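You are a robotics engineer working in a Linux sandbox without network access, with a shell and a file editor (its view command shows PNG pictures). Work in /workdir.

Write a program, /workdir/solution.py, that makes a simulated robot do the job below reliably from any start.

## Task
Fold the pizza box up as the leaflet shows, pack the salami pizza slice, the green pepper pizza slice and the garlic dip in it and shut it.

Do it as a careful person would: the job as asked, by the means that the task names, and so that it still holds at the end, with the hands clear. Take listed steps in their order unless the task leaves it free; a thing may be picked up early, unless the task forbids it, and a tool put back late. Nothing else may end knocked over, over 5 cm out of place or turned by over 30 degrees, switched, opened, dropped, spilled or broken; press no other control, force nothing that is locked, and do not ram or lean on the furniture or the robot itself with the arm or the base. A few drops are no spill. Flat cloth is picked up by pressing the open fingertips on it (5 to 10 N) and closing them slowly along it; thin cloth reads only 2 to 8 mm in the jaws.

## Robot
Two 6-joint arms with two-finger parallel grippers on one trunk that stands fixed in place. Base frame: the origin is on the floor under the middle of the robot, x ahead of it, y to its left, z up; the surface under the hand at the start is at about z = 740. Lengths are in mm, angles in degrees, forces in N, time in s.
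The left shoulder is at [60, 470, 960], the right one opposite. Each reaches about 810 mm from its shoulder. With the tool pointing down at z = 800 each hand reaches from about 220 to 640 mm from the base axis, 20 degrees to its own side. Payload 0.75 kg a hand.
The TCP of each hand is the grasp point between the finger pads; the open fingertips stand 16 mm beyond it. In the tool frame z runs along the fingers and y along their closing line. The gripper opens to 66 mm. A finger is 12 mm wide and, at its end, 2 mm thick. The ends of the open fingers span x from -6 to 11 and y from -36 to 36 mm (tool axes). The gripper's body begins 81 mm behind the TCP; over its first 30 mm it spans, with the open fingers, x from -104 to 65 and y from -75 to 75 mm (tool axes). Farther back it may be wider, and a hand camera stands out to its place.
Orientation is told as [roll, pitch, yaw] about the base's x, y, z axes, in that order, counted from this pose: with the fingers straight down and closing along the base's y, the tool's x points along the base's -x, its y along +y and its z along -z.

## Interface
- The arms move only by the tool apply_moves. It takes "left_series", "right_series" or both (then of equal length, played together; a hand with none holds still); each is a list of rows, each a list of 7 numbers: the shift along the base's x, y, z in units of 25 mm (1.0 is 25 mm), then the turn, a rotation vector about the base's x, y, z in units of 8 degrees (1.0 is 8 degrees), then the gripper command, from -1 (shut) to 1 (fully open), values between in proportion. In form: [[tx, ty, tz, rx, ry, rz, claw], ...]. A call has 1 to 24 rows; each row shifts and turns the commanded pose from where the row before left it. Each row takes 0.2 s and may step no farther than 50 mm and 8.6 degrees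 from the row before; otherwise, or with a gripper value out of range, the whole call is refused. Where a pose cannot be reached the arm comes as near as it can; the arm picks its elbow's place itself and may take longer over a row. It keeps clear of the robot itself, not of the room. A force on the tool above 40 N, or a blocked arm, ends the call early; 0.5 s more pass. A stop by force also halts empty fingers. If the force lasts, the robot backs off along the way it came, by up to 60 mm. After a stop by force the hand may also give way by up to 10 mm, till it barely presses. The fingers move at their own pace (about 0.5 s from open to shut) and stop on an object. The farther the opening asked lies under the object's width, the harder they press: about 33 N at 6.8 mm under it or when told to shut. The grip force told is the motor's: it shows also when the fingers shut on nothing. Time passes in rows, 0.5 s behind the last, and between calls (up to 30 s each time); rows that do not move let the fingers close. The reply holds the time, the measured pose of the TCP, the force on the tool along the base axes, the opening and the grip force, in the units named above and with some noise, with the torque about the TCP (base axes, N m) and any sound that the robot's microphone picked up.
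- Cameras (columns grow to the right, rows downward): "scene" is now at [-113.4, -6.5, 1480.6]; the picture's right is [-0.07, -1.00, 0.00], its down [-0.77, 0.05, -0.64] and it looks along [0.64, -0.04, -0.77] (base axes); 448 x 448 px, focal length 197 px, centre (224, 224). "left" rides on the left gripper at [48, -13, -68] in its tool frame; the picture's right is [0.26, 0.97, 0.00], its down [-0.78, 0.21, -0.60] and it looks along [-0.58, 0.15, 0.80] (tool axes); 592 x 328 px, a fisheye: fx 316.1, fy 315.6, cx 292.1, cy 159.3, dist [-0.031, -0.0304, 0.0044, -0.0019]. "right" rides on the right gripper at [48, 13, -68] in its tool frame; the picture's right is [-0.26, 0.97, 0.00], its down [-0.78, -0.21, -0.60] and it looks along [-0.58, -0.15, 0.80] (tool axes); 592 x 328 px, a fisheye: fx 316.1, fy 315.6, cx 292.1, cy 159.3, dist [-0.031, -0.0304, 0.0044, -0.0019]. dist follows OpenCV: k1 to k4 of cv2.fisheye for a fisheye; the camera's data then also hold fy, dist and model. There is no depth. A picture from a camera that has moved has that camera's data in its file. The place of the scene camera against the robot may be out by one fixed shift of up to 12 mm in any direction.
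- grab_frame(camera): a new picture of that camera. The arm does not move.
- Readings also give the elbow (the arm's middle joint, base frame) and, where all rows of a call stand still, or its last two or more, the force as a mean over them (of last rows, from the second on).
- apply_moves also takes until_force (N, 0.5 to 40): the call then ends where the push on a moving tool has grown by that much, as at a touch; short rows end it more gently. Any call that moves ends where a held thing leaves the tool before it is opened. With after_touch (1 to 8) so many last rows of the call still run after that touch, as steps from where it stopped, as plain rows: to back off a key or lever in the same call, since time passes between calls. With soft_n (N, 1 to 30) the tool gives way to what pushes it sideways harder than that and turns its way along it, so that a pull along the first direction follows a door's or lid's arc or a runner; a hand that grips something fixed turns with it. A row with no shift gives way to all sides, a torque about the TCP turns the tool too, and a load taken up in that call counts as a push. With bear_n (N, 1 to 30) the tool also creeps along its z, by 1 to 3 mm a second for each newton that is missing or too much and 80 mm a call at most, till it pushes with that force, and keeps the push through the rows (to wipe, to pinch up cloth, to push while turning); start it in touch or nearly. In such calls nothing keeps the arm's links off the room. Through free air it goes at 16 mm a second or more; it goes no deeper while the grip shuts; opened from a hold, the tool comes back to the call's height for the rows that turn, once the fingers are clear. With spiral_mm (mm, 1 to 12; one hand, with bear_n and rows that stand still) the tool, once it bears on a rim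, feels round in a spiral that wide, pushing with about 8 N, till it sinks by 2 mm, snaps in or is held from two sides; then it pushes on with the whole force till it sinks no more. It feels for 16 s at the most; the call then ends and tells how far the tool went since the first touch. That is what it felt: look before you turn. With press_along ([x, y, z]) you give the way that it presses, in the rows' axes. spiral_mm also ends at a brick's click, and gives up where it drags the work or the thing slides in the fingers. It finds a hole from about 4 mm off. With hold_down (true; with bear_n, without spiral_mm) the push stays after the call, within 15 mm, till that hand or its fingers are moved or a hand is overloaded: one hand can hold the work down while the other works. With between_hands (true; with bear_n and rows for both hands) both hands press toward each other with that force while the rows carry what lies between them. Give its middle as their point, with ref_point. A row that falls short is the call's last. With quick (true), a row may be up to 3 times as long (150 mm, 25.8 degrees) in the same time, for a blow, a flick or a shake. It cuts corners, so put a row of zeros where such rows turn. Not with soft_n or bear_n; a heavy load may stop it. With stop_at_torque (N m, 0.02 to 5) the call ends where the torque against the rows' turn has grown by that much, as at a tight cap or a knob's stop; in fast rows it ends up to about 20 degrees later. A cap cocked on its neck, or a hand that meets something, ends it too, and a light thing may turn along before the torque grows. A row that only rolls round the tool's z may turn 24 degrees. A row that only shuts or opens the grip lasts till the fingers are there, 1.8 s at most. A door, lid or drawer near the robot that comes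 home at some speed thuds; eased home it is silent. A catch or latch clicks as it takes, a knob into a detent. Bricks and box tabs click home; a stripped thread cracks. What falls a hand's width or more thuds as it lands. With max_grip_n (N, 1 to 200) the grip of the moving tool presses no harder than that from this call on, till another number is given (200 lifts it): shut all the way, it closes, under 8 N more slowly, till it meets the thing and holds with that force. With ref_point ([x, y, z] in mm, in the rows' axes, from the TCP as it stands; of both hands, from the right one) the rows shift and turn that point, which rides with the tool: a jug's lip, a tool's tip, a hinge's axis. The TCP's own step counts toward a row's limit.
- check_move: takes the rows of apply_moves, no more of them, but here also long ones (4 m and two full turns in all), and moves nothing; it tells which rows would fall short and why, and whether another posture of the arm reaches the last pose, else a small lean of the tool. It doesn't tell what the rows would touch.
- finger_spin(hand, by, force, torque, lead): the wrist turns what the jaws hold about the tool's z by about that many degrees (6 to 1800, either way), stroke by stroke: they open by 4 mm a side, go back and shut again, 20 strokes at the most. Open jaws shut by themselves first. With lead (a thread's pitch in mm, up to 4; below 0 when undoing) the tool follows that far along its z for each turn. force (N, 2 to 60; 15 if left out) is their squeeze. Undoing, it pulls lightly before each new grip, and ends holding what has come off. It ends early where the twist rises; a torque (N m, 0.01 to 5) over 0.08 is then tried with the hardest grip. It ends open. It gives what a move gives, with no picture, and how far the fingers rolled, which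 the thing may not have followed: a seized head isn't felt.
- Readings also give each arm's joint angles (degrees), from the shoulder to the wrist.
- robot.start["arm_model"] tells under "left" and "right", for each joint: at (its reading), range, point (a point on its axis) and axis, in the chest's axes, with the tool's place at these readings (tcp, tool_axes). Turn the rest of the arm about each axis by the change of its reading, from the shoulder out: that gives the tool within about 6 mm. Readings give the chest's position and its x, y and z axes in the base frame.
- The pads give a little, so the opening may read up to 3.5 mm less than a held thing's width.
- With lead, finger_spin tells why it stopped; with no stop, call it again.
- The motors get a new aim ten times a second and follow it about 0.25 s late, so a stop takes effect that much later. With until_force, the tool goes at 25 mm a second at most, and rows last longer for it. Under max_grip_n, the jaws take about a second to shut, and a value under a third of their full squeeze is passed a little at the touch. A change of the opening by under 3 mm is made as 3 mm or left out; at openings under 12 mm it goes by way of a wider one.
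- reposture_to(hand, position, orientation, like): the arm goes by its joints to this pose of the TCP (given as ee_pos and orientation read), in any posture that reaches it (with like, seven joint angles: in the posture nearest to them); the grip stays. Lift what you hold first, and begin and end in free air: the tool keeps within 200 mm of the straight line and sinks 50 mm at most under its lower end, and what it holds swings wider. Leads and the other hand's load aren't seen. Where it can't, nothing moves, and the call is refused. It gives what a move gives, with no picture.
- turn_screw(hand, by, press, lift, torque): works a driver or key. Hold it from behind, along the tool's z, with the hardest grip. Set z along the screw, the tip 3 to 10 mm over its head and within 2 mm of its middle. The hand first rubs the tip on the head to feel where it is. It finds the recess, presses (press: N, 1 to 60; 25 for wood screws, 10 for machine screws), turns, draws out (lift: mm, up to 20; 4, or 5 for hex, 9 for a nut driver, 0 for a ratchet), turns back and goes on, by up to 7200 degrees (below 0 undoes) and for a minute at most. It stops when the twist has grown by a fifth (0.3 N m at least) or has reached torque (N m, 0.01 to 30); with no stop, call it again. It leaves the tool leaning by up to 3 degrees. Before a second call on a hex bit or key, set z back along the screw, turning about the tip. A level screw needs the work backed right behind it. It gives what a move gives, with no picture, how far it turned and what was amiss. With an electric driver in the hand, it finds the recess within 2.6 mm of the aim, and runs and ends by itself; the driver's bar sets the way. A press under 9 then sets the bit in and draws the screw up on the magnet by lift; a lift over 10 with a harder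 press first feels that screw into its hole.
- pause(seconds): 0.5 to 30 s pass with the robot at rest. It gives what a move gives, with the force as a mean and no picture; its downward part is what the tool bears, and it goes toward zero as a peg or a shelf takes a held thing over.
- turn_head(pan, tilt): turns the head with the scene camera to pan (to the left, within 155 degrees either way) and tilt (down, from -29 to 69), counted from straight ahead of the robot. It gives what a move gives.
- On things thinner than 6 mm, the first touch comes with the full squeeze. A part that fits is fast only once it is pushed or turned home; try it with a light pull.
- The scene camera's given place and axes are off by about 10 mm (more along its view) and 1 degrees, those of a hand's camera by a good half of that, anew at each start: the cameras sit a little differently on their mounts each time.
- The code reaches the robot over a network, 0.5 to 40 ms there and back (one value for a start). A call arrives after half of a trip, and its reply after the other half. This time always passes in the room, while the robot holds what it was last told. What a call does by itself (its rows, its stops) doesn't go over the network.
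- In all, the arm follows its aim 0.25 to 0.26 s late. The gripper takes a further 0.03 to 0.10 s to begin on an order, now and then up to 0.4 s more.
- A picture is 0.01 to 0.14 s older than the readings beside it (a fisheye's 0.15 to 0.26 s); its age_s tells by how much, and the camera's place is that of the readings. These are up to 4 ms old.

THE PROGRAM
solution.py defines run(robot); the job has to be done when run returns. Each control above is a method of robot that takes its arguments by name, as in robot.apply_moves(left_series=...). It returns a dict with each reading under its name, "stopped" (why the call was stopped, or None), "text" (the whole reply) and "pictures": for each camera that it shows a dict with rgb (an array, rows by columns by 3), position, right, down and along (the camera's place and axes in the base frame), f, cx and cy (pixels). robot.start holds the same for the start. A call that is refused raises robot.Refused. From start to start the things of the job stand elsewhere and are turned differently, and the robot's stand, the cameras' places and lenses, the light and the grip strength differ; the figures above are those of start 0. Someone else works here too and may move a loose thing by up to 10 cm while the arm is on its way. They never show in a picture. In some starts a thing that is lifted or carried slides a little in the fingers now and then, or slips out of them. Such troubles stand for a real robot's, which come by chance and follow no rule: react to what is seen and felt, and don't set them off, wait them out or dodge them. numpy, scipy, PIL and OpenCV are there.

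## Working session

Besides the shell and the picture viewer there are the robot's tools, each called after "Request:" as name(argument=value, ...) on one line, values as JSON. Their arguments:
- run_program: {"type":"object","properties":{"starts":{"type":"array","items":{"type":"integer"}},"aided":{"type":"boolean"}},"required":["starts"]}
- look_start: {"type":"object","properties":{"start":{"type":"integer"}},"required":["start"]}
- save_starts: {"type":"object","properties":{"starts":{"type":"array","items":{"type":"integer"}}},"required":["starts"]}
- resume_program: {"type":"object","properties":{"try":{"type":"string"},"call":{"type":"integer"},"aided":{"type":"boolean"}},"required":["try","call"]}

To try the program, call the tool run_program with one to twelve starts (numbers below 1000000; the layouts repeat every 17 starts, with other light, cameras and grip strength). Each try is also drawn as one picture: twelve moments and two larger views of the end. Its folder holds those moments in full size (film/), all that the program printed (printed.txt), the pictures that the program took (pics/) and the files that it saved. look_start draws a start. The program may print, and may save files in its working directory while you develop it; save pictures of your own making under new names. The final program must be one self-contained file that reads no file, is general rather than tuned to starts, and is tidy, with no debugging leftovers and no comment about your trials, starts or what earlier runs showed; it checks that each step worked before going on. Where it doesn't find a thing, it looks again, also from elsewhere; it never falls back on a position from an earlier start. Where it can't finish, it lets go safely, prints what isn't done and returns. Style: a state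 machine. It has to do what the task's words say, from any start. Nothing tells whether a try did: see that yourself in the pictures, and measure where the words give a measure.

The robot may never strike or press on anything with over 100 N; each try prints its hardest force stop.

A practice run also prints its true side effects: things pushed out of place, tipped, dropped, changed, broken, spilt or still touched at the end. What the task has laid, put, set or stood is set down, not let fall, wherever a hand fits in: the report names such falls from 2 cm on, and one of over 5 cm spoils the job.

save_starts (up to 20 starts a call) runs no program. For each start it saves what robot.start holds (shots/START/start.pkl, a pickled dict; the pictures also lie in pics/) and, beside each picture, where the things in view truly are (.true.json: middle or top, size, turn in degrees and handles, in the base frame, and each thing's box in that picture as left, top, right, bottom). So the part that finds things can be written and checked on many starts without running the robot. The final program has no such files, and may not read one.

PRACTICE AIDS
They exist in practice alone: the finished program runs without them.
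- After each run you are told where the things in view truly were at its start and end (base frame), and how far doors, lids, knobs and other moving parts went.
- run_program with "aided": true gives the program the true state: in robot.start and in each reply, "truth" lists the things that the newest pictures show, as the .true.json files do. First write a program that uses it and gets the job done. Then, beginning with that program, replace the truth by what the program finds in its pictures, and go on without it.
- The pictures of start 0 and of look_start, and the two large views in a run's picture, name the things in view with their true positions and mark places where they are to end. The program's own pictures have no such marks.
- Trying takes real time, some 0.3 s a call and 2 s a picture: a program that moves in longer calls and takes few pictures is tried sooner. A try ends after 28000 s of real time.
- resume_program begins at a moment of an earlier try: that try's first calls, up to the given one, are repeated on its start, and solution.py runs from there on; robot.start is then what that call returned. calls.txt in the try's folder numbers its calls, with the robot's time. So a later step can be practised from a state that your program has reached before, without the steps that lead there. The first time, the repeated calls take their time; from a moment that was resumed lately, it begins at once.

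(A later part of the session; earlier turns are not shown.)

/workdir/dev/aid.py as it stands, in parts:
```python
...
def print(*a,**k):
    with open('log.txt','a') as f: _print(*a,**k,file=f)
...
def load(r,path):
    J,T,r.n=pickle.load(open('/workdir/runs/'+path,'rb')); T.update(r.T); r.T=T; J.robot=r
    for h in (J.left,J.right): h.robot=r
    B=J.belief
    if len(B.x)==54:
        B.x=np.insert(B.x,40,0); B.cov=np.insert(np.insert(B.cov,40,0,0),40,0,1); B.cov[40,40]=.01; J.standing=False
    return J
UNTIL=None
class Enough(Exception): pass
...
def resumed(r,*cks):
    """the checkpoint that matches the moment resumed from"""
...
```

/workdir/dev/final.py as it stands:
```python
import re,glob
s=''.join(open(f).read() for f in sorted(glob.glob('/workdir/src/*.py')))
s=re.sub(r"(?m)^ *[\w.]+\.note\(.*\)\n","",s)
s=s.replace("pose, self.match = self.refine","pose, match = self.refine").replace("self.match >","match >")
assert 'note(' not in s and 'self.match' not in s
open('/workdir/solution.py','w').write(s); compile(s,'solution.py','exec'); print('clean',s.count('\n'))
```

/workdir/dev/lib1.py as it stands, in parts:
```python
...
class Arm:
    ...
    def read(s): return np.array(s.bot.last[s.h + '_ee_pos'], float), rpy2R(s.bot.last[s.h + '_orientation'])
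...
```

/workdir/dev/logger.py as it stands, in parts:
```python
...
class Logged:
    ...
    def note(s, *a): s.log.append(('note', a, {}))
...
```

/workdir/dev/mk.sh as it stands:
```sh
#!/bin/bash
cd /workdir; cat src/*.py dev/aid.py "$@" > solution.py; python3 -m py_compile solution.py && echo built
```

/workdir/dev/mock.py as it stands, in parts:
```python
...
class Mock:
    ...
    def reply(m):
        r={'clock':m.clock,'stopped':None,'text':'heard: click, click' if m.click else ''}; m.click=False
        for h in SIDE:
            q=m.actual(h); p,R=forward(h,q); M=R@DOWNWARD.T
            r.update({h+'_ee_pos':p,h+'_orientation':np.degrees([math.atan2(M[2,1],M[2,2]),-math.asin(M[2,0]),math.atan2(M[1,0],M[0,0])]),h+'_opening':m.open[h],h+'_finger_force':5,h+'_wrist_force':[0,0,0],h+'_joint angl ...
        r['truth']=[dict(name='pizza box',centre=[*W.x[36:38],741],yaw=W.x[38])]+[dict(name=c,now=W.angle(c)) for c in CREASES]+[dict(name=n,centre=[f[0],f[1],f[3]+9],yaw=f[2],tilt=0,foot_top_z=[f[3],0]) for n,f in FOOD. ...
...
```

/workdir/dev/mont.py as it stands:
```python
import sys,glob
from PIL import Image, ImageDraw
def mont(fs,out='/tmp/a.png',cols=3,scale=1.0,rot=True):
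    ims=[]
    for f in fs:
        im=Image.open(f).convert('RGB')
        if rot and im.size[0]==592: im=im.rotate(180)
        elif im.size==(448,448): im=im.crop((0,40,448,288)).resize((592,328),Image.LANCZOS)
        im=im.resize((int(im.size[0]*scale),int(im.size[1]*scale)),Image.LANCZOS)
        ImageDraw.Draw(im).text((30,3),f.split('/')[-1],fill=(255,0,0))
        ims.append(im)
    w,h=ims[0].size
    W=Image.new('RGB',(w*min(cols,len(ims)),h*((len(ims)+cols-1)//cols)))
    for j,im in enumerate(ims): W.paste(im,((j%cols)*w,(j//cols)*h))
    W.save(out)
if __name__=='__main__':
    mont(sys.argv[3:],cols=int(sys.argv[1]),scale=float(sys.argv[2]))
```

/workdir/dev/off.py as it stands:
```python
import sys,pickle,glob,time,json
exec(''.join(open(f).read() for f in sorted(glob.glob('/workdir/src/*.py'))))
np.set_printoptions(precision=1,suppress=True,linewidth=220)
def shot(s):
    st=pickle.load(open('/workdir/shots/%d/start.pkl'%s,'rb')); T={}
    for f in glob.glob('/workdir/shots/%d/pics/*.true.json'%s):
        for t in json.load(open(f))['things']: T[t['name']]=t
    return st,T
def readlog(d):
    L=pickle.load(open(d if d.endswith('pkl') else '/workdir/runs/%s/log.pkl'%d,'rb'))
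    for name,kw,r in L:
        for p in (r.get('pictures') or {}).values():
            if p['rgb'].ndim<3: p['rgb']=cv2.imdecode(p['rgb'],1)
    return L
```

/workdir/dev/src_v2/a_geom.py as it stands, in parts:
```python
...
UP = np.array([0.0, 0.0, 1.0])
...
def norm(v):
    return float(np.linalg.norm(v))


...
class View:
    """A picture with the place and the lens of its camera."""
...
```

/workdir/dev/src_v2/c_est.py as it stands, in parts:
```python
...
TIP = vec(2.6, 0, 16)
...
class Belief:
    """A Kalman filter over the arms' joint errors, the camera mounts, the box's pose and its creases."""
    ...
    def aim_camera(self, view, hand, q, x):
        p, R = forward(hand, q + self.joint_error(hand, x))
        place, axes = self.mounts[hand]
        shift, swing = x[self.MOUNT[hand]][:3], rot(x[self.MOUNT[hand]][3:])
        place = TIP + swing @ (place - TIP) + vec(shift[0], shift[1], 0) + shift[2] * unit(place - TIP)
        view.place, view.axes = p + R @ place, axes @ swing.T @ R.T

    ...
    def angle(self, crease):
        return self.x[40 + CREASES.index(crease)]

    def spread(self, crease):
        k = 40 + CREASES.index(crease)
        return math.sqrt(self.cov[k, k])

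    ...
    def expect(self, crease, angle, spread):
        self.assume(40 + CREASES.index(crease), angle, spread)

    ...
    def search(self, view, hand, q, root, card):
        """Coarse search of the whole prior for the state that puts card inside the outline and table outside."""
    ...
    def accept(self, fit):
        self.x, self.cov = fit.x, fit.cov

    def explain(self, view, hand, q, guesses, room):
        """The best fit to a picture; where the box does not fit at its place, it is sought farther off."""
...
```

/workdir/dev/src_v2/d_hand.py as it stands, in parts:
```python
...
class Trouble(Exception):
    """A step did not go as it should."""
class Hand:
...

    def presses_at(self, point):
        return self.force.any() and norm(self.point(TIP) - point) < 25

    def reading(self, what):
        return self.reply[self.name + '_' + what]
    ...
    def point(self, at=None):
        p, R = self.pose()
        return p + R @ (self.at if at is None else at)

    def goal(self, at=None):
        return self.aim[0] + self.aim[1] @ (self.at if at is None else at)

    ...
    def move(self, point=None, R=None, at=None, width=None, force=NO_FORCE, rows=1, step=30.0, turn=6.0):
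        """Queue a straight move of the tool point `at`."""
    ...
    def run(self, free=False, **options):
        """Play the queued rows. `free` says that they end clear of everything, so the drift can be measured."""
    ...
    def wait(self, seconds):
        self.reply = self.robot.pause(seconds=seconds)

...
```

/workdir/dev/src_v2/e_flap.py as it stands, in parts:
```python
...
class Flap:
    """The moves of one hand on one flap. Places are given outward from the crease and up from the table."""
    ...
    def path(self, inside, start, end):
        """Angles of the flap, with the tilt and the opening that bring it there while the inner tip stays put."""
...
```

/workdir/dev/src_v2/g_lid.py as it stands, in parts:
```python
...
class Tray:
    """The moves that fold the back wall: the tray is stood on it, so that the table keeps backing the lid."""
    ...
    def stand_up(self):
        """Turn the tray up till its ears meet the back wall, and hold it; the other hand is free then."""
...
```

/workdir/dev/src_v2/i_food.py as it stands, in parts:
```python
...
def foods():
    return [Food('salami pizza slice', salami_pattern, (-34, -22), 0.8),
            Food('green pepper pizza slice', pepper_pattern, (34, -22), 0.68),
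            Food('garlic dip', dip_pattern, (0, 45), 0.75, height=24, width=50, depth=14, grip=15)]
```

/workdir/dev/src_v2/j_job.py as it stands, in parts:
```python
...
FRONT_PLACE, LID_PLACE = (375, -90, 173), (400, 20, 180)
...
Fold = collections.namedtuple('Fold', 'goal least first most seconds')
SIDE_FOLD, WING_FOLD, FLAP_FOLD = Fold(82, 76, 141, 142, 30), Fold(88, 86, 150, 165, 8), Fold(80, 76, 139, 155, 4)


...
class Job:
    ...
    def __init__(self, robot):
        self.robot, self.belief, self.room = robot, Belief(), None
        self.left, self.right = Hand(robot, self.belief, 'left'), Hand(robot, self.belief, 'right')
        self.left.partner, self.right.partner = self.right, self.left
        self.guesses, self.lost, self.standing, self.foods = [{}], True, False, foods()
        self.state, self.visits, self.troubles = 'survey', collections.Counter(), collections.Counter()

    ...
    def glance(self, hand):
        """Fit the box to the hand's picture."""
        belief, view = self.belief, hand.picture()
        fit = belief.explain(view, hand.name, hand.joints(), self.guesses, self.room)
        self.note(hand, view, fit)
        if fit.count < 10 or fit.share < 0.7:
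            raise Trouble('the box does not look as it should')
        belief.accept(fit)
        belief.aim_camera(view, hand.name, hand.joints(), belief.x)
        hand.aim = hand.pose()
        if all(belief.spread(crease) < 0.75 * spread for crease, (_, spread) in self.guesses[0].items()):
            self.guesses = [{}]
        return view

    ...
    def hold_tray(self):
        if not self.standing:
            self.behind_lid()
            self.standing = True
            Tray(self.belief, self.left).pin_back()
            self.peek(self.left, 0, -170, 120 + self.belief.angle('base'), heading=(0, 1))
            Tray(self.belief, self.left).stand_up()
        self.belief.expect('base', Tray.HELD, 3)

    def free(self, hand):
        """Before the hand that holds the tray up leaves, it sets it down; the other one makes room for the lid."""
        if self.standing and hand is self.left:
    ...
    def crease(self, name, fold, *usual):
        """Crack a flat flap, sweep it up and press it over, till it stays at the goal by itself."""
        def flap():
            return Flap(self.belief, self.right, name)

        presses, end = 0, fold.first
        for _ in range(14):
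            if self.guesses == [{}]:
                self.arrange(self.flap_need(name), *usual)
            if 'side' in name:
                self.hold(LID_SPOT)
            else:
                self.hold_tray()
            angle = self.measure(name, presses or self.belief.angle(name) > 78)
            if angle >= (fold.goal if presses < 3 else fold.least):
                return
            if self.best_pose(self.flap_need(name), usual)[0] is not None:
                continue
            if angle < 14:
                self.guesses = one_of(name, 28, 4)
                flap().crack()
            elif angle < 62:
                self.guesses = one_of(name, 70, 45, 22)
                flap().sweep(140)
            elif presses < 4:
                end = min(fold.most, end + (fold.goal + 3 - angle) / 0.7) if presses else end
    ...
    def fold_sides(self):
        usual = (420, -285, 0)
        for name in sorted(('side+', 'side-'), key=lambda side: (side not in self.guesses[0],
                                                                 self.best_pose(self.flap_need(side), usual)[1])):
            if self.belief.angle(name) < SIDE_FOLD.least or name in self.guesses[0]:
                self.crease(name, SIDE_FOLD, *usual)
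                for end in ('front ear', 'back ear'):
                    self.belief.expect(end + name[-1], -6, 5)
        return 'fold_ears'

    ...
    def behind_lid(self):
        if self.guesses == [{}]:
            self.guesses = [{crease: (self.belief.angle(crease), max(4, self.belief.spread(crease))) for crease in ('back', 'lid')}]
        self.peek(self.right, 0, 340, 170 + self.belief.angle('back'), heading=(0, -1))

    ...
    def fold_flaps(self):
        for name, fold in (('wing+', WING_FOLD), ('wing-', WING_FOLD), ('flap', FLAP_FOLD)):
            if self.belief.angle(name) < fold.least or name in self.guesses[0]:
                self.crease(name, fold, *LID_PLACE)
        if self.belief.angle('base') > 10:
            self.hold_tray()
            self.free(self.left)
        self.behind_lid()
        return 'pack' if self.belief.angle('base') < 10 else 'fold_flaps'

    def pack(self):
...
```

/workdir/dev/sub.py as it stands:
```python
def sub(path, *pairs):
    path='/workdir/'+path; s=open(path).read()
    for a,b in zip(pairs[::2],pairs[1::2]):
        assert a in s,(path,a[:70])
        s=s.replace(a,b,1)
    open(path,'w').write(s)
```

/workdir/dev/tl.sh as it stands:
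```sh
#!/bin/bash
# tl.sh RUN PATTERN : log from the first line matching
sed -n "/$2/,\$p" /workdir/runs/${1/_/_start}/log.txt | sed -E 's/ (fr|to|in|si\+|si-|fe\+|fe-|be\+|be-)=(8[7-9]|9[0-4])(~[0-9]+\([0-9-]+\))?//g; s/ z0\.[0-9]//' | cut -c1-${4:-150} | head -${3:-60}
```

```bash
cd /workdir && cat > dev/e82.py <<'EOF'

N=collections.Counter()
_crack,_sweep,_press=Flap.crack,Flap.sweep,Flap.press_over
def crack(f):
    _crack(f); N['c']+=1
    if N['c']==2: raise Trouble('INJECTED after crack')
def sweep(f,e):
    _sweep(f,e); N['s']+=1
    if N['s']==1:
        print('INJECTED slip'); L=f.hand.partner; p,F=L.goal(),L.force
        L.move(p+6*UP,rows=3).run(); L.wait(2); L.move(p,force=F,rows=2).run(); L.note('slipped')
Flap.crack,Flap.sweep=crack,sweep
def main(r):
    global UNTIL
    J=resumed(r,'078/74/360'); J.state='fold_flaps'; UNTIL='pack'; J.run()
EOF
dev/mk.sh dev/e82.py
```

```text
built
```

Request:
resume_program(try="078_start74", call=360, aided=true)

```text
start 74: the program ran to its end; ended at 1080 s after 193 calls; force stops 0; side effects: none; picture: runs/082_start74/film.png
truly, at the start (base frame, mm): pizza box middle [393.0, -161.0, 741.0], turned 0.0 degrees; salami pizza slice middle [542.0, 291.0, 761.0], turned -90.0 degrees; pizza box inside top [393.0, -160.0, 743.0], turned 0.0 degrees; green pepper pizza slice middle [455.0, 289.0, 761.0], turned 90.0 degrees; garlic dip middle [360.0, 290.0, 764.0], turned -90.0 degrees; pizza box back wall middle [394.0, -45.0, 741.0], turned to -0.0 degrees (shut 90.0, open 0.0); pizza box left back ear middle [283.0, -45.0, 741.0], turned to 0.0 degrees (shut 90.0, open 0.0); pizza box lid middle [395.0, 66.0, 741.0], turned to 0.0 degrees (shut 90.0, open 0.0); pizza box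 left side middle [282.0, -161.0, 741.0], turned to 0.0 degrees (shut 90.0, open 0.0); pizza box left lid wing middle [294.0, 70.0, 741.0], turned to 0.0 degrees (shut 90.0, open 0.0); pizza box right back ear middle [505.0, -46.0, 741.0], turned to 0.0 degrees (shut 90.0, open 0.0); pizza box right lid wing middle [496.0, 69.0, 741.0], turned to 0.0 degrees (shut 90.0, open 0.0); pizza box right side middle [505.0, -162.0, 741.0], turned to 0.0 degrees (shut 90.0, open 0.0); pizza box lid flap middle [395.0, 172.0, 741.0], turned to 0.0 degrees (shut 90.0, open 0.0); pizza serving board middle [450.0, 290.0, 746.0], turned -90.0 degrees; pizza box front wall middle [393.0, -278.0, 741.0], turned to -0.0 degrees (shut 90.0, open 0.0)
truly, at the end (base frame, mm): pizza box middle [405.0, 23.0, 741.0], turned 180.0 degrees; salami pizza slice middle [542.0, 291.0, 761.0], turned -90.0 degrees; pizza box inside top [405.0, 21.0, 743.0], turned 180.0 degrees; green pepper pizza slice middle [455.0, 289.0, 761.0], turned 90.0 degrees; garlic dip middle [360.0, 290.0, 764.0], turned -90.0 degrees; pizza box wall top middle [405.0, 111.0, 791.0], turned to 79.1 degrees (shut 90.0, open 0.0); pizza box inner wall middle [405.0, 107.0, 768.0], turned to 99.9 degrees (shut 90.0, open 0.0); pizza box front wall middle [405.0, 114.0, 766.0], turned to 89.5 degrees (shut 90.0, open 0.0); pizza box lid flap middle [403.0, -259.0, 865.0], turned to 80.2 degrees (shut 90.0, open 0.0); pizza box left side middle [492.0, 22.0, 766.0], turned to 88.8 degrees (shut 90.0, open 0.0); pizza box right side middle [318.0, 23.0, 766.0], turned to 89.9 degrees (shut 90.0, open 0.0); pizza box lid middle [403.0, -189.0, 805.0], turned to -1.2 degrees (shut 90.0, open 0.0); pizza box left back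 ear middle [464.0, -65.0, 767.0], turned to 91.1 degrees (shut 90.0, open 0.0); pizza box left lid wing middle [492.0, -184.0, 823.0], turned to 69.2 degrees (shut 90.0, open 0.0); pizza box right lid wing middle [321.0, -182.0, 824.0], turned to 89.7 degrees (shut 90.0, open 0.0); pizza box right back ear middle [345.0, -64.0, 766.0], turned to 92.9 degrees (shut 90.0, open 0.0)
truly, parts that move: pizza box back wall turns from 90 (shut) to 0 (open) degrees: -0 at the start, -0.1 to 90.2 on the way, 28.9 at the end; pizza box left back ear turns from 90 (shut) to 0 (open) degrees: 0 at the start, 0 to 92.2 on the way, 91.1 at the end; pizza box lid turns from 90 (shut) to 0 (open) degrees: 0 at the start, -1.7 to 1.7 on the way, -1.2 at the end; pizza box left side turns from 90 (shut) to 0 (open) degrees: 0 at the start, 0 to 89.4 on the way, 88.8 at the end; pizza box left lid wing turns from 90 (shut) to 0 (open) degrees: 0 at the start, 0 to 136.3 on the way, 69.2 at the end; pizza box right back ear turns from 90 (shut) to 0 (open) degrees: 0 at the start, 0 to 94.1 on the way, 92.9 at the end; pizza box right lid wing turns from 90 (shut) to 0 (open) degrees: 0 at the start, 0 to 151.3 on the way, 89.7 at the end; pizza box right side turns from 90 (shut) to 0 (open) degrees: 0 at the start, 0 to 90 on the way, 89.9 at the end
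```

```bash
cd /workdir && dev/tl.sh 082_74 RESUME 140 140 | grep -v " edge \| t-0 \| more \| over \|wing. held\|flap held\| pinch " | head -62
```

```text
RESUME 078_start74/ck_360.pkl 0.6
== fold_flaps CK 360 t=694 405,-52,830 y-175 t76 to=79 in=100 ba=76 wi+=90
== crease wing- CK 360 t=694 405,-52,830 y-175 t76 to=79 in=100 ba=76 wi+=90
 #363 look r n41 0.98 s0.9 at 400,15,184 off -5,67,-1.4 z-0.0 ba=0~0(76)
  #369 wing- top i-23,2 o9,29 F17,7 w41/0 a11
 #373 look r n39 0.97 s1.0 at 398,15,183 off -6,67,-0.7 z-0.1 ba=0~0(76) wi-=4~4(11)
  #378 wing- top i-20,2 o13,31 F19,8 w44/2 a68
fold_flaps: INJECTED after crack
  #384 sprung p-2,-77,112 F-6,5,-3 w16/0 402,7,784 y178 t27 to=79 in=100 ba=27 wi+=90 wi-=31
  #385 risen p-1,199,148 F-0,1,-4 w0/7 402,17,741 y178 t0 to=79 in=100 ba=24 wi+=90 wi-=31
  #387 down p-1,-84,90 F1,-1,-4 w0/25 402,17,741 y178 t0 to=79 in=100 ba=24 wi+=90 wi-=31
 #395 look r n101 1.00 s1.1 at 399,16,177 off -3,-1,-0.7 ba=23~1(24) wi-=29~8(31)
== fold_flaps CK 395 t=765 402,17,741 y178 t0 to=79 in=100 ba=24 wi+=90
== crease wing- CK 395 t=765 402,17,741 y178 t0 to=79 in=100 ba=24 wi+=90
 #398 look r n165 1.00 s1.5 at 400,14,178 off -2,-3,-0.4 ba=24~0(24) wi-=34~2(31)
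 #403 look l n129 0.98 s1.4 at 401,14,177 off -1,3,-0.5 ba=0~0(22)
  #406 stood p0,104,186 F8,-10,12 w33/3 399,-75,833 y178 t90 to=79 in=100 ba=90 wi+=90 wi-=31
  #407 held p0,58,182 F-2,-4,22 w34/7 400,-53,830 y178 t76 to=79 in=100 ba=76 wi+=90 wi-=31
 #411 look r n37 0.95 s1.2 at 402,13,177 off 2,66,-0.9 ba=0~0(76)
  #422 wing- top132/42/21 i-28,3 o-15,14 F14,8 w17/0 a136
INJECTED slip
  #426 slipped p21,54,141 F-1,1,2 w32/0 384,-87,781 y-177 t26 to=79 in=100 ba=30 wi-=69
 #429 look r n31 0.72 s2.1 at 384,55,180 off 0,142,-3.2 ba=0~0(30) wi-=81~2(69)
 #432 look r n32 0.71 s2.2 at 385,72,180 off 1,159,-3.5 ba=0~0(30) wi-=82~1(69)
 #441 look r n28 0.76 s1.8 at 401,111,169 off 43,196,-2.9 z-0.0 ba=0~0(29) wi-=89~1(69)
 #444 look r n14 0.37 s2.5 at 466,133,159 off 108,218,-12.9 z-0.0 ba=0~0(29) wi-=89~1(69)
fold_flaps: the box does not look as it should
  #450 sprung p1,-74,113 F-7,2,-3 w16/0 358,-81,741 y172 t0 to=79 in=100 ba=29
  #451 risen p-0,200,148 F-1,0,-3 w0/20 357,-81,741 y173 t0 to=79 in=100 ba=29
  #453 down p2,-82,92 F2,0,-4 w0/26 357,-81,741 y173 t0 to=79 in=100 ba=29
 #461 look r n78 1.00 s1.8 at 357,-82,172 off -0,-1,-1.2 z-0.0 ba=28~9(29) wi-=89~1(69)
== fold_flaps CK 461 t=895 357,-81,741 y173 t0 to=79 in=100 ba=29 wi+=90 wi-=69
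== crease flap CK 461 t=895 357,-81,741 y173 t0 to=79 in=100 ba=29 wi+=90 wi-=69
 #464 look r n154 0.87 s0.7 at 357,-84,172 off 0,-3,-1.0 ba=28~1(29) wi-=89~1(69)
 #469 look l n80 0.89 s1.2 at 356,-84,172 off 0,6,-1.4 ba=0~0(25) wi-=89~1(69)
  #472 stood p1,107,186 F6,-6,9 w33/4 346,-172,833 y172 t89 to=79 in=100 ba=89 wi+=90 wi-=69
  #473 held p1,59,182 F-8,1,24 w34/8 349,-150,830 y172 t75 to=79 in=100 ba=75 wi+=90 wi-=69
 #477 look r n25 0.78 s0.6 at 358,-87,171 off 9,63,-0.8 z-0.0 wi-=89~1(69)
  #480 sprung p2,-74,111 F-7,5,-2 w16/0 357,-95,787 y172 t30 to=79 in=100 ba=30 wi+=90 wi-=69
  #481 risen p2,195,150 F-1,1,-5 w0/19 358,-82,741 y172 t0 to=79 in=100 ba=28 wi+=90 wi-=69
  #483 down p2,-81,89 F-0,-0,-4 w0/26 358,-82,741 y172 t0 to=79 in=100 ba=28 wi+=90 wi-=69
 #488 look r n77 0.93 s1.1 at 356,-86,171 off -2,-4,-0.5 ba=32~2(28)
 #498 look r n85 0.92 s0.5 at 401,20,179 off -2,-3,-0.9
 #501 look r n140 0.91 s1.2 at 402,19,179 off -1,-4,-0.7 ba=28~1(28) li=-1~2(-1) wi-=88~1(69)
 #507 look l n118 0.90 s1.6 at 403,18,179 off 0,3,-0.6 z-0.1 ba=0~0(26) wi-=88~1(69)
  #510 stood p3,107,186 F8,-9,11 w34/3 403,-69,833 y180 t90 to=79 in=100 ba=90 wi+=90 wi-=69
  #511 held p3,60,183 F-1,-3,23 w35/8 404,-46,830 y180 t76 to=79 in=100 ba=76 wi+=90 wi-=69
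 #515 look r n25 0.78 s0.7 at 405,18,179 off 1,64,-1.1 z-0.1 wi-=87~1(69)
  #520 flap top i-13,3 o21,35 F21,12 w46/8 a60
 #524 look r n26 0.79 s0.6 at 406,18,179 off 2,64,-1.1 z-0.1 fl=28~3(27) wi-=87~1(69)
  #530 flap top131/42/20 i-23,3 o-12,13 F18,8 w15/0 a133
 #534 look r n26 0.79 s1.0 at 406,17,179 off 2,63,-0.9 z-0.1 fl=77~1(75) wi-=87~1(69)
 #543 look r n39 0.85 s1.4 at 408,18,179 off 4,64,-0.6 z-0.1 ba=0~0(76) fl=81~1(80) wi-=87~1(69)
  #546 sprung p-0,-76,115 F-7,3,-2 w16/0 404,10,788 y180 t30 to=79 in=100 ba=30 fl=80 wi+=90 wi-=69
  #547 risen p0,198,149 F0,-0,-3 w0/21 405,23,741 y180 t0 to=79 in=100 ba=29 fl=80 wi+=90 wi-=69
  #549 down p1,-82,91 F1,-1,-3 w0/24 405,23,741 y180 t0 to=79 in=100 ba=29 fl=80 wi+=90 wi-=69
 #553 look r n153 0.88 s1.7 at 405,13,179 off -0,-10,-0.6 z-0.1 ba=29~1(29) wi-=85~1(69)
== pack CK 553 t=1080 405,23,741 y180 t0 to=79 in=100 fl=80 wi+=90 wi-=69
END t=1080 real=522 405,23,741 y180 t0 to=79 in=100 fl=80 wi+=90 wi-=69
```

```bash
cd /workdir && cat dev/regress.py | head -30; python3 - <<'EOF'
import pickle,glob,re,numpy as np
rows=[]
for d in sorted(glob.glob('/workdir/runs/081_start*')+glob.glob('/workdir/runs/074_start*')):
    try: L=pickle.load(open(d+'/log.pkl','rb'))
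    except Exception as e: continue
    pri=[kw[3] for n,kw,q in L if n=='note']
    looks=[l for l in open(d+'/log.txt') if re.match(r' #\d+ look',l)]
    for x,l in zip(pri,looks):
        w=l.split(); at=np.array(w[7].split(','),float); rows.append((float(w[4]),np.linalg.norm(at[:2]-x[36:38]),int(w[3][1:]),d[-10:],w[0]))
print(len(rows))
print('low share',[(s,round(j),n) for s,j,n,d,c in sorted(rows)[:25]])
print('jumps',[(s,round(j),n) for s,j,n,d,c in sorted(r for r in rows if r[1]>12)[:15]])
EOF
```

```text
exec(open('/workdir/dev/see.py').read().split("if __name__")[0])
import re
for d in sys.argv[1:]:
    d=d.replace('_','_start'); L=readlog(d); old={int(l.split()[0][1:]):l for l in open('/workdir/runs/%s/log.txt'%d) if l.startswith(' #') and ' look ' in l}
    J=pickle.load(open(sorted(glob.glob('/workdir/runs/%s/ck_*.pkl'%d),key=lambda f:int(f.split('_')[-1][:-4]))[-1],'rb'))[0]; S=[]
    for i,(name,kw,r) in enumerate(L):
        if name=='note' and kw[0]=='belief':
            g=L[i-1][2]; _,h,q,x,cov,mounts,guesses=kw
            if g['n']<14 or g['n']>400 and '62' in d or (guesses==[{}] and g['n']%3): continue
            B=Belief(); B.x,B.cov,B.mounts=x.copy(),cov.copy(),mounts
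            v=View(g['pictures'][h]); B.aim_camera(v,h,q,B.x); fit=B.explain(v,h,q,guesses,J.room); w=old[g['n']].split()
            eo=[abs(int(a)-int(b)) for a,b in re.findall(r'=(-?\d+)~\d+\((-?\d+)\)',old[g['n']])]
            en=[abs(fit.x[40+k]-g['truth'][c]['now']) for k,c in enumerate(CREASES) if c in g['truth'] and (c in guesses[0] or abs(fit.x[40+k]-g['truth'][c]['now'])>8)]
            S.append((int(w[3][1:]),fit.count,float(w[4]),fit.share,max(eo+[0]),max(en+[0])))
            if S[-1][5]>S[-1][4]+4 or fit.share<float(w[4])-.06: print(' worse',d,g['n'],np.array(S[-1]))
    print(d,len(S),' '.join('%.2f'%v for v in np.mean(S,0)))
1623
low share [(0.77, 1, 55), (0.77, 3, 96), (0.79, 3, 57), (0.79, 4, 108), (0.8, 3, 116), (0.8, 6, 109), (0.81, 1, 58), (0.81, 2, 55), (0.81, 4, 116), (0.82, 2, 46), (0.82, 4, 65), (0.83, 1, 53), (0.83, 1, 53), (0.83, 8, 118), (0.84, 6, 43), (0.85, 3, 50), (0.86, 1, 51), (0.86, 1, 179), (0.86, 1, 54), (0.86, 1, 61), (0.86, 2, 189), (0.86, 3, 51), (0.86, 4, 59), (0.87, 0, 55), (0.87, 0, 186)]
jumps [(0.94, 12, 83), (0.95, 14, 80), (0.96, 13, 78), (0.97, 13, 74), (0.98, 12, 49), (0.98, 12, 154), (0.99, 12, 80), (0.99, 12, 75), (0.99, 13, 74), (0.99, 13, 75), (0.99, 14, 96), (0.99, 16, 78), (0.99, 16, 76), (1.0, 12, 94), (1.0, 12, 81)]
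```

```bash
cd /workdir && dev/mk.sh && cat > /tmp/q.py <<'EOF'
exec(open('/workdir/dev/see.py').read().split("if __name__")[0])
import re
for d in sorted(glob.glob('/workdir/runs/081_start*'))+['/workdir/runs/082_start74']:
    d=d.split('/')[-1]; L=readlog(d); n=int(re.search(r'== pack CK (\d+)',open('/workdir/runs/%s/log.txt'%d).read()).group(1))
    J,T,_=pickle.load(open('/workdir/runs/%s/ck_%d.pkl'%(d,n),'rb'))
    for i,(name,kw,r) in enumerate(L):
        if name=='note' and L[i-1][2].get('n')==n:
            g=L[i-1][2]; _,h,q,x,cov,mounts,guesses=kw
            B=Belief(); B.x,B.cov,B.mounts=x.copy(),cov.copy(),mounts
            for c in ('wing+','wing-','flap'): B.expect(c,B.angle(c),8)
            v=View(g['pictures'][h]); B.aim_camera(v,h,q,B.x); fit=B.explain(v,h,q,guesses,J.room); B.accept(fit)
            print(d,'%.2f'%fit.share,' '.join('%s %.0f~%.1f(%.0f)'%(c,B.angle(c),B.spread(c),T[c]['now']) for c in ('wing+','wing-','flap','back')))
EOF
python3 /tmp/q.py
```

```text
built
081_start114 0.99 wing+ 90~1.6(92) wing- 93~1.6(94) flap 83~7.5(83) back 23~0.5(24)
081_start115 0.99 wing+ 91~2.0(93) wing- 92~1.4(92) flap 84~7.4(84) back 23~0.5(24)
081_start116 1.00 wing+ 91~1.6(92) wing- 92~1.3(93) flap 81~7.5(80) back 23~0.5(24)
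081_start117 1.00 wing+ 90~1.7(91) wing- 90~1.7(90) flap 81~7.5(80) back 23~0.5(24)
081_start118 1.00 wing+ 91~1.6(91) wing- 94~1.2(95) flap 83~7.4(82) back 23~0.5(24)
081_start119 1.00 wing+ 90~8.0(91) wing- 93~1.4(93) flap 81~7.4(82) back 25~0.6(26)
081_start120 1.00 wing+ 90~8.0(91) wing- 92~1.3(94) flap 81~7.5(80) back 25~0.6(26)
081_start121 1.00 wing+ 89~1.7(91) wing- 89~1.3(90) flap 84~7.4(83) back 23~0.5(24)
081_start123 0.88 wing+ 89~1.7(91) wing- 93~1.3(94) flap 82~7.5(81) back 23~0.6(24)
081_start126 1.00 wing+ 90~1.6(91) wing- 94~1.5(95) flap 84~7.3(83) back 23~0.5(24)
081_start128 1.00 wing+ 88~1.7(91) wing- 89~1.7(91) flap 83~7.4(82) back 23~0.5(25)
081_start130 1.00 wing+ 90~8.0(91) wing- 96~1.7(96) flap 81~7.5(82) back 26~0.6(27)
082_start74 1.00 wing+ 88~1.7(90) wing- 70~1.8(69) flap 79~7.3(80) back 28~0.5(29)
```

```bash
cd /workdir && python3 - <<'EOF'
import sys; sys.path.insert(0,'/workdir/dev')
from sub import sub
sub('src/j_job.py',
'''SIDE_FOLD, WING_FOLD, FLAP_FOLD = Fold(82, 76, 141, 142, 30), Fold(88, 86, 150, 165, 8), Fold(80, 76, 139, 155, 4)
''','''SIDE_FOLD, WING_FOLD = Fold(82, 76, 141, 142, 30), Fold(88, 86, 150, 165, 8)
LID_FOLDS = {'wing+': WING_FOLD, 'wing-': WING_FOLD, 'flap': Fold(80, 76, 139, 155, 4)}
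''',
'''        self.guesses, self.lost, self.standing, self.foods = [{}], True, False, foods()
''','''        self.guesses, self.lost, self.standing = [{}], True, False
        self.creased, self.foods = set(), foods()
''',
'''        if fit.count < 10 or fit.share < 0.7:
''','''        jump = norm(fit.x[36:38] - belief.x[36:38])
        if fit.count < 10 or fit.share < np.interp(jump, (15, 30), (0.7, 0.8)):
''',
'''            Tray(self.belief, self.left).stand_up()
        self.belief.expect('base', Tray.HELD, 3)
''','''            Tray(self.belief, self.left).stand_up()
        if not self.left.presses_at(self.left.goal()):
            raise Trouble('the tray has slipped from under the hand')
        self.belief.expect('base', Tray.HELD, 3)
''',
'''        presses, end = 0, fold.first
''','''        presses, end, angle = 0, fold.first, self.belief.angle(name)
        if angle > 14 and name not in self.guesses[0]:
            self.belief.expect(name, angle, 10)
''',
'''            if angle >= (fold.goal if presses < 3 else fold.least):
                return
''','''            if angle >= (fold.goal if presses < 3 else fold.least):
                self.creased.add(name)
                return
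''',
'''            if self.belief.angle(name) < SIDE_FOLD.least or name in self.guesses[0]:
''','''            if name not in self.creased:
''',
'''        for name, fold in (('wing+', WING_FOLD), ('wing-', WING_FOLD), ('flap', FLAP_FOLD)):
            if self.belief.angle(name) < fold.least or name in self.guesses[0]:
                self.crease(name, fold, *LID_PLACE)
        if self.belief.angle('base') > 10:
            self.hold_tray()
            self.free(self.left)
        self.behind_lid()
        return 'pack' if self.belief.angle('base') < 10 else 'fold_flaps'
''','''        belief = self.belief
        for name, fold in LID_FOLDS.items():
            if name not in self.creased:
                self.crease(name, fold, *LID_PLACE)
        if belief.angle('base') > 10:
            self.hold_tray()
            self.free(self.left)
        for name in LID_FOLDS:
            belief.expect(name, belief.angle(name), 8)
        self.behind_lid()
        slack = {name for name, fold in LID_FOLDS.items() if belief.angle(name) + belief.spread(name) < fold.least - 2}
        self.creased -= slack
        return 'fold_flaps' if slack or belief.angle('base') > 10 else 'pack'
''')
sub('src/d_hand.py','''    def presses_at(self, point):
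        return self.force.any() and norm(self.point(TIP) - point) < 25
''','''    def presses_at(self, point):
        self.reply = max(self.reply, self.partner.reply, key=lambda reply: reply['clock'])
        return self.force.any() and norm(self.point() - point) < 25
''')
EOF
grep -n "presses_at" src/*.py; grep "look" runs/081_start123/log.txt | tail -22 | head -8 | cut -c1-150
```

```text
src/d_hand.py:41:    def presses_at(self, point):
src/j_job.py:170:        if not self.left.presses_at(self.belief.place(vec(*spot, 3))):
src/j_job.py:181:        if not self.left.presses_at(self.left.goal()):
src/j_job.py:356:        if not self.right.presses_at(belief.place(vec(0, 45, 3))):
 #340 look r n47 1.00 s2.9 at 399,11,-182 off 7,66,-0.3 z0.1 wi-=38~3(40)
 #349 look r n56 0.97 s2.0 at 402,9,-183 off 10,64,-0.8 z0.1 wi-=80~1(79)
 #357 look r n42 0.93 s2.1 at 402,7,-184 off 10,63,0.1 z0.1 wi-=88~1(87)
 #366 look r n43 1.00 s2.0 at 403,5,-185 off 11,62,-0.1 z0.1 wi-=94~1(94)
 #369 look r n32 1.00 s0.8 at 404,4,-185 off 12,61,-0.4 z0.1 
 #379 look r n33 1.00 s0.2 at 404,4,-185 off 12,61,-0.5 z0.1 fl=29~3(29)
 #393 look r n30 1.00 s0.9 at 404,4,-185 off 12,61,-0.4 z0.1 fl=77~1(77)
 #403 look r n43 1.00 s0.5 at 404,3,-186 off 12,60,-0.6 z0.1 fl=82~1(81)
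```

```bash
cd /workdir && dev/mk.sh && grep -B3 -A6 -m1 "== pack" runs/081_start123/log.txt | cut -c1-170; python3 dev/see.py 081_123:413 2>&1 | tail -3
```

```text
built
  #407 risen p1,196,146 F0,1,-4 w0/16 398,4,741 y175 t0 fr=89 to=89 in=90 fl=81 si+=90 fe+=90 wi+=91 si-=90 fe-=90 wi-=94
  #409 down p-0,-82,91 F1,-0,-3 w0/26 398,4,741 y175 t0 fr=89 to=89 in=90 fl=81 si+=90 fe+=90 wi+=91 si-=90 fe-=90 wi-=94
 #413 look r n189 0.86 s1.0 at 404,5,-186 off 6,1,-0.7 z0.1 ba=23~0(24)
== pack CK 413 t=800 398,4,741 y175 t0 fr=89 to=89 in=90 fl=81 si+=90 fe+=90 be+=88 si-=90 fe-=90 be-=93
 #416 look l n143 1.00 s0.8 at 406,4,-186 off 8,0,-1.0 z0.1 
  #416 sal in box m0.47 tip z136.5 w66/0.0 true uv -70,-277 y-175 foot 12 tilt 0
  #419 sal seek m0.94 tip z130.4 w66/0.1 true uv -70,-277 y-175 foot 12 tilt 0 err 6,-4,-1.7,1
 #422 look r n179 0.86 s0.5 at 405,5,-186 off 7,1,-0.9 z0.1 ba=23~1(24) li=-0~1(-1)
  #428 sal hover m0.98 tip z53.6 w66/0.1 true uv -70,-277 y-175 foot 12 tilt 0 err 7,2,-0.3,1
  #435 sal gripped m0.98 tip z15.1 w34/4.3 true uv -72,-277 y-175 foot 12 tilt 0 err 5,2,-0.3,1
413 190 0.86 [ 404.2    5.4 -185.7] ([398.0, 4.0, 741.0], 175.0) {'back': '23~0.5'}
```

View /tmp/a.png

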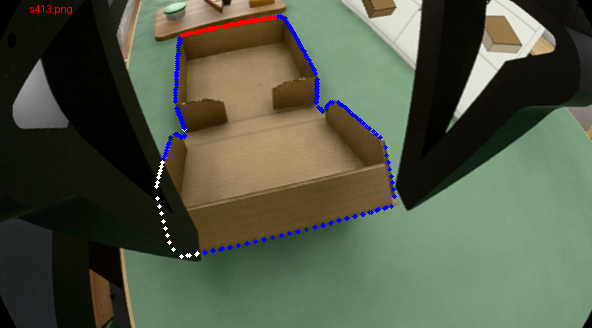

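```bash
cd /workdir && python3 - <<'EOF'
import sys; sys.path.insert(0,'/workdir/dev')
from sub import sub
sub('dev/aid.py',"    return J\nUNTIL","    if not hasattr(J,'creased'): J.creased={n for n in Flap.SHAPES if B.angle(n)>78}\n    return J\nUNTIL")
sub('dev/e82.py',"N['c']==2","N['c']==22")
EOF
dev/mk.sh dev/e82.py
```

```text
built
```

Request:
resume_program(try="078_start74", call=360, aided=true)

```text
start 74: the program ran to its end; ended at 957 s after 145 calls; force stops 0; side effects: none; picture: runs/083_start74/film.png
truly, at the start (base frame, mm): pizza box middle [393.0, -161.0, 741.0], turned 0.0 degrees; salami pizza slice middle [542.0, 291.0, 761.0], turned -90.0 degrees; pizza box inside top [393.0, -160.0, 743.0], turned 0.0 degrees; green pepper pizza slice middle [455.0, 289.0, 761.0], turned 90.0 degrees; garlic dip middle [360.0, 290.0, 764.0], turned -90.0 degrees; pizza box back wall middle [394.0, -45.0, 741.0], turned to -0.0 degrees (shut 90.0, open 0.0); pizza box left back ear middle [283.0, -45.0, 741.0], turned to 0.0 degrees (shut 90.0, open 0.0); pizza box lid middle [395.0, 66.0, 741.0], turned to 0.0 degrees (shut 90.0, open 0.0); pizza box left side middle [282.0, -161.0, 741.0], turned to 0.0 degrees (shut 90.0, open 0.0); pizza box left lid wing middle [294.0, 70.0, 741.0], turned to 0.0 degrees (shut 90.0, open 0.0); pizza box right back ear middle [505.0, -46.0, 741.0], turned to 0.0 degrees (shut 90.0, open 0.0); pizza box right lid wing middle [496.0, 69.0, 741.0], turned to 0.0 degrees (shut 90.0, open 0.0); pizza box right side middle [505.0, -162.0, 741.0], turned to 0.0 degrees (shut 90.0, open 0.0); pizza box lid flap middle [395.0, 172.0, 741.0], turned to 0.0 degrees (shut 90.0, open 0.0);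 pizza serving board middle [450.0, 290.0, 746.0], turned -90.0 degrees; pizza box front wall middle [393.0, -278.0, 741.0], turned to -0.0 degrees (shut 90.0, open 0.0)
truly, at the end (base frame, mm): pizza box middle [403.0, 18.0, 741.0], turned 179.0 degrees; salami pizza slice middle [542.0, 291.0, 761.0], turned -90.0 degrees; pizza box inside top [403.0, 17.0, 743.0], turned 179.0 degrees; green pepper pizza slice middle [455.0, 289.0, 761.0], turned 90.0 degrees; garlic dip middle [360.0, 290.0, 764.0], turned -90.0 degrees; pizza box wall top middle [404.0, 107.0, 791.0], turned to 79.2 degrees (shut 90.0, open 0.0); pizza box inner wall middle [404.0, 103.0, 768.0], turned to 99.8 degrees (shut 90.0, open 0.0); pizza box front wall middle [404.0, 110.0, 766.0], turned to 89.5 degrees (shut 90.0, open 0.0); pizza box left front ear middle [462.0, 106.0, 767.0], turned to 89.6 degrees (shut 90.0, open 0.0); pizza box lid flap middle [399.0, -270.0, 853.0], turned to 79.3 degrees (shut 90.0, open 0.0); pizza box right side middle [316.0, 20.0, 766.0], turned to 90.1 degrees (shut 90.0, open 0.0); pizza box left side middle [490.0, 17.0, 766.0], turned to 88.7 degrees (shut 90.0, open 0.0); pizza box lid middle [400.0, -196.0, 798.0], turned to -1.2 degrees (shut 90.0, open 0.0); pizza box right back ear middle [342.0, -68.0, 766.0], turned to 92.9 degrees (shut 90.0, open 0.0); pizza box right lid wing middle [318.0, -191.0, 817.0], turned to 89.6 degrees (shut 90.0, open 0.0); pizza box left back ear middle [461.0, -70.0, 767.0], turned to 91.1 degrees (shut 90.0, open 0.0)
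truly, parts that move: pizza box back wall turns from 90 (shut) to 0 (open) degrees: -0 at the start, -0 to 89 on the way, 25.4 at the end; pizza box left back ear turns from 90 (shut) to 0 (open) degrees: 0 at the start, 0 to 91.3 on the way, 91.1 at the end; pizza box lid turns from 90 (shut) to 0 (open) degrees: 0 at the start, -1.9 to 0 on the way, -1.2 at the end; pizza box left side turns from 90 (shut) to 0 (open) degrees: 0 at the start, 0 to 89.4 on the way, 88.7 at the end; pizza box left lid wing turns from 90 (shut) to 0 (open) degrees: 0 at the start, 0 to 152.3 on the way, 90.4 at the end; pizza box right back ear turns from 90 (shut) to 0 (open) degrees: 0 at the start, 0 to 93 on the way, 92.9 at the end; pizza box right lid wing turns from 90 (shut) to 0 (open) degrees: 0 at the start, 0 to 89.9 on the way, 89.6 at the end; pizza box right side turns from 90 (shut) to 0 (open) degrees: 0 at the start, 0 to 90.2 on the way, 90.1 at the end
```

```bash
cd /workdir && dev/tl.sh 083_74 INJECTED 140 140 | grep -v " edge \| t-0 \| more \| over \|wing. held\|flap held\| pinch " | head -42
```

```text
INJECTED slip
  #399 slipped p17,53,137 F-2,1,3 w32/0 387,-76,774 y-179 t21 to=79 in=100 ba=28 wi-=62
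fold_flaps: the tray has slipped from under the hand
  #404 sprung p1,-78,111 F-6,4,-2 w16/0 387,-71,767 y-179 t16 to=79 in=100 ba=16 wi+=90 wi-=62
  #405 risen p-1,197,150 F-1,0,-2 w0/14 387,-67,741 y-179 t0 to=79 in=100 ba=18 wi+=90 wi-=62
  #407 down p3,-84,88 F1,1,-4 w0/24 387,-67,741 y-179 t0 to=79 in=100 ba=18 wi+=90 wi-=62
 #415 look r n98 1.00 s3.2 at 384,-68,180 off -3,-1,-1.1 z-0.1 ba=19~2(18) wi-=66~5(62)
== fold_flaps CK 415 t=794 387,-67,741 y-179 t0 to=79 in=100 ba=18 wi+=90
== crease wing- CK 415 t=794 387,-67,741 y-179 t0 to=79 in=100 ba=18 wi+=90
 #418 look r n87 0.99 s0.8 at 384,-68,180 off -3,-1,-1.1 z-0.1
 #427 look r n91 1.00 s0.6 at 400,20,179 off -2,-2,-1.5 z-0.1
 #430 look r n165 1.00 s1.5 at 401,18,180 off -1,-4,-1.2 z-0.1 ba=19~1(18) li=-2~1(-2)
 #435 look l n122 1.00 s2.0 at 403,18,180 off 1,-0,-0.4 z-0.1 ba=0~0(17)
  #438 stood p-3,100,187 F8,-11,13 w33/3 403,-69,833 y-180 t89 to=79 in=100 ba=89 wi+=90 wi-=61
  #439 held p-3,54,182 F-3,-5,21 w34/8 403,-47,830 y-180 t75 to=79 in=100 ba=75 wi+=90 wi-=61
 #443 look r n42 1.00 s1.1 at 404,17,179 off 1,64,-0.7 z-0.1 ba=0~0(75)
  #450 wing- top141/29/30 i-43,2 o-19,16 F8,6 w28/0 a142
 #454 look r n37 1.00 s0.9 at 404,16,179 off 2,63,-0.8 z-0.1 ba=0~0(75) wi-=75~2(73)
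 #463 look r n39 0.95 s1.1 at 404,15,179 off 2,63,-0.5 z-0.1 wi-=91~1(90)
== crease flap CK 463 t=878 402,-48,830 y179 t74 to=79 in=100 wi+=90 wi-=90
 #466 look r n33 1.00 s0.2 at 403,15,179 off 1,63,-0.5 z-0.1 ba=0~0(74)
  #471 flap top i-12,3 o21,34 F18,14 w45/10 a59
 #475 look r n33 1.00 s0.1 at 403,15,178 off 1,63,-0.5 z-0.1 ba=0~0(74) fl=28~3(27)
  #483 flap top132/42/20 i-17,2 o-7,11 F18,10 w13/0 a127
 #487 look r n30 1.00 s0.3 at 403,14,179 off 1,62,-0.5 z-0.1 ba=0~0(74) fl=72~1(72)
 #495 look r n44 1.00 s0.5 at 403,15,178 off 1,63,-0.5 z-0.1 ba=0~0(74) fl=80~1(79)
  #498 sprung p3,-77,114 F-7,4,-3 w16/0 403,7,786 y179 t29 to=79 ba=29 fl=79 wi+=90 wi-=90
  #499 risen p-1,197,148 F-1,-1,-4 w0/19 403,18,741 y179 t0 to=79 ba=25 fl=79 wi+=90 wi-=90
  #501 down p4,-83,92 F1,-0,-3 w0/24 403,18,741 y179 t0 to=79 ba=25 fl=79 wi+=90 wi-=90
 #505 look r n186 1.00 s0.7 at 403,15,178 off 0,-3,-0.6 z-0.1 ba=24~1(25)
== pack CK 505 t=957 403,18,741 y179 t0 to=79 in=100 fl=79 wi+=90
END t=957 real=379 403,18,741 y179 t0 to=79 in=100 fl=79 wi+=90
```

```bash
cd /workdir && rm -rf dev/src_v2 && cp -r src dev/src_v2 && python3 dev/final.py && cp solution.py dev/clean_v2.py && wc -l solution.py && sed -n 1,30p solution.py && grep -n "note\|open(\|pickle\|truth\|print(" solution.py; python3 - <<'EOF'
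import ast,re
s=open('/workdir/solution.py').read(); t=ast.parse(s)
names={n.name for n in ast.walk(t) if isinstance(n,(ast.FunctionDef,ast.ClassDef))}|{n.id for n in ast.walk(t) if isinstance(n,ast.Name) and n.id.isupper()}
print('unused',[n for n in names if len(re.findall(r'\b%s\b'%n,s))<2], 'maxlen',max(map(len,s.splitlines())))
EOF
```

```text
clean 2090
2090 solution.py
import collections
import copy
import itertools
import math

import cv2
import numpy as np
from scipy.ndimage import map_coordinates
from scipy.optimize import least_squares, minimize

# ---------------------------------------------------------------- geometry

TABLE = 740.0
UP = np.array([0.0, 0.0, 1.0])
DOWNWARD = np.diag([-1.0, 1.0, -1.0])


def vec(*values):
    return np.array(values, float)


def norm(v):
    return float(np.linalg.norm(v))


def unit(v):
    return v / (np.linalg.norm(v, axis=-1, keepdims=True) + 1e-12)


def cos(degrees):
1679:                print('Not done: the step "%s" did not work, and what follows it is left.' % self.state)
1686:                print('%s: %s' % (self.state, trouble))
1802:                    print('withdrawing: %s' % trouble)
unused [] maxlen 136
```

```bash
cd /workdir && sed -i '1i """Folds the pizza box in the leaflet'"'"'s order, packs both slices and the dip, and shuts it; see Job for the states."""\n' src/a_geom.py && python3 dev/final.py && cp solution.py dev/clean_v2.py && cp src/a_geom.py dev/src_v2/ && head -4 solution.py
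```

```text
clean 2092
"""Folds the pizza box in the leaflet's order, packs both slices and the dip, and shuts it; see Job for the states."""

import collections
import copy
```

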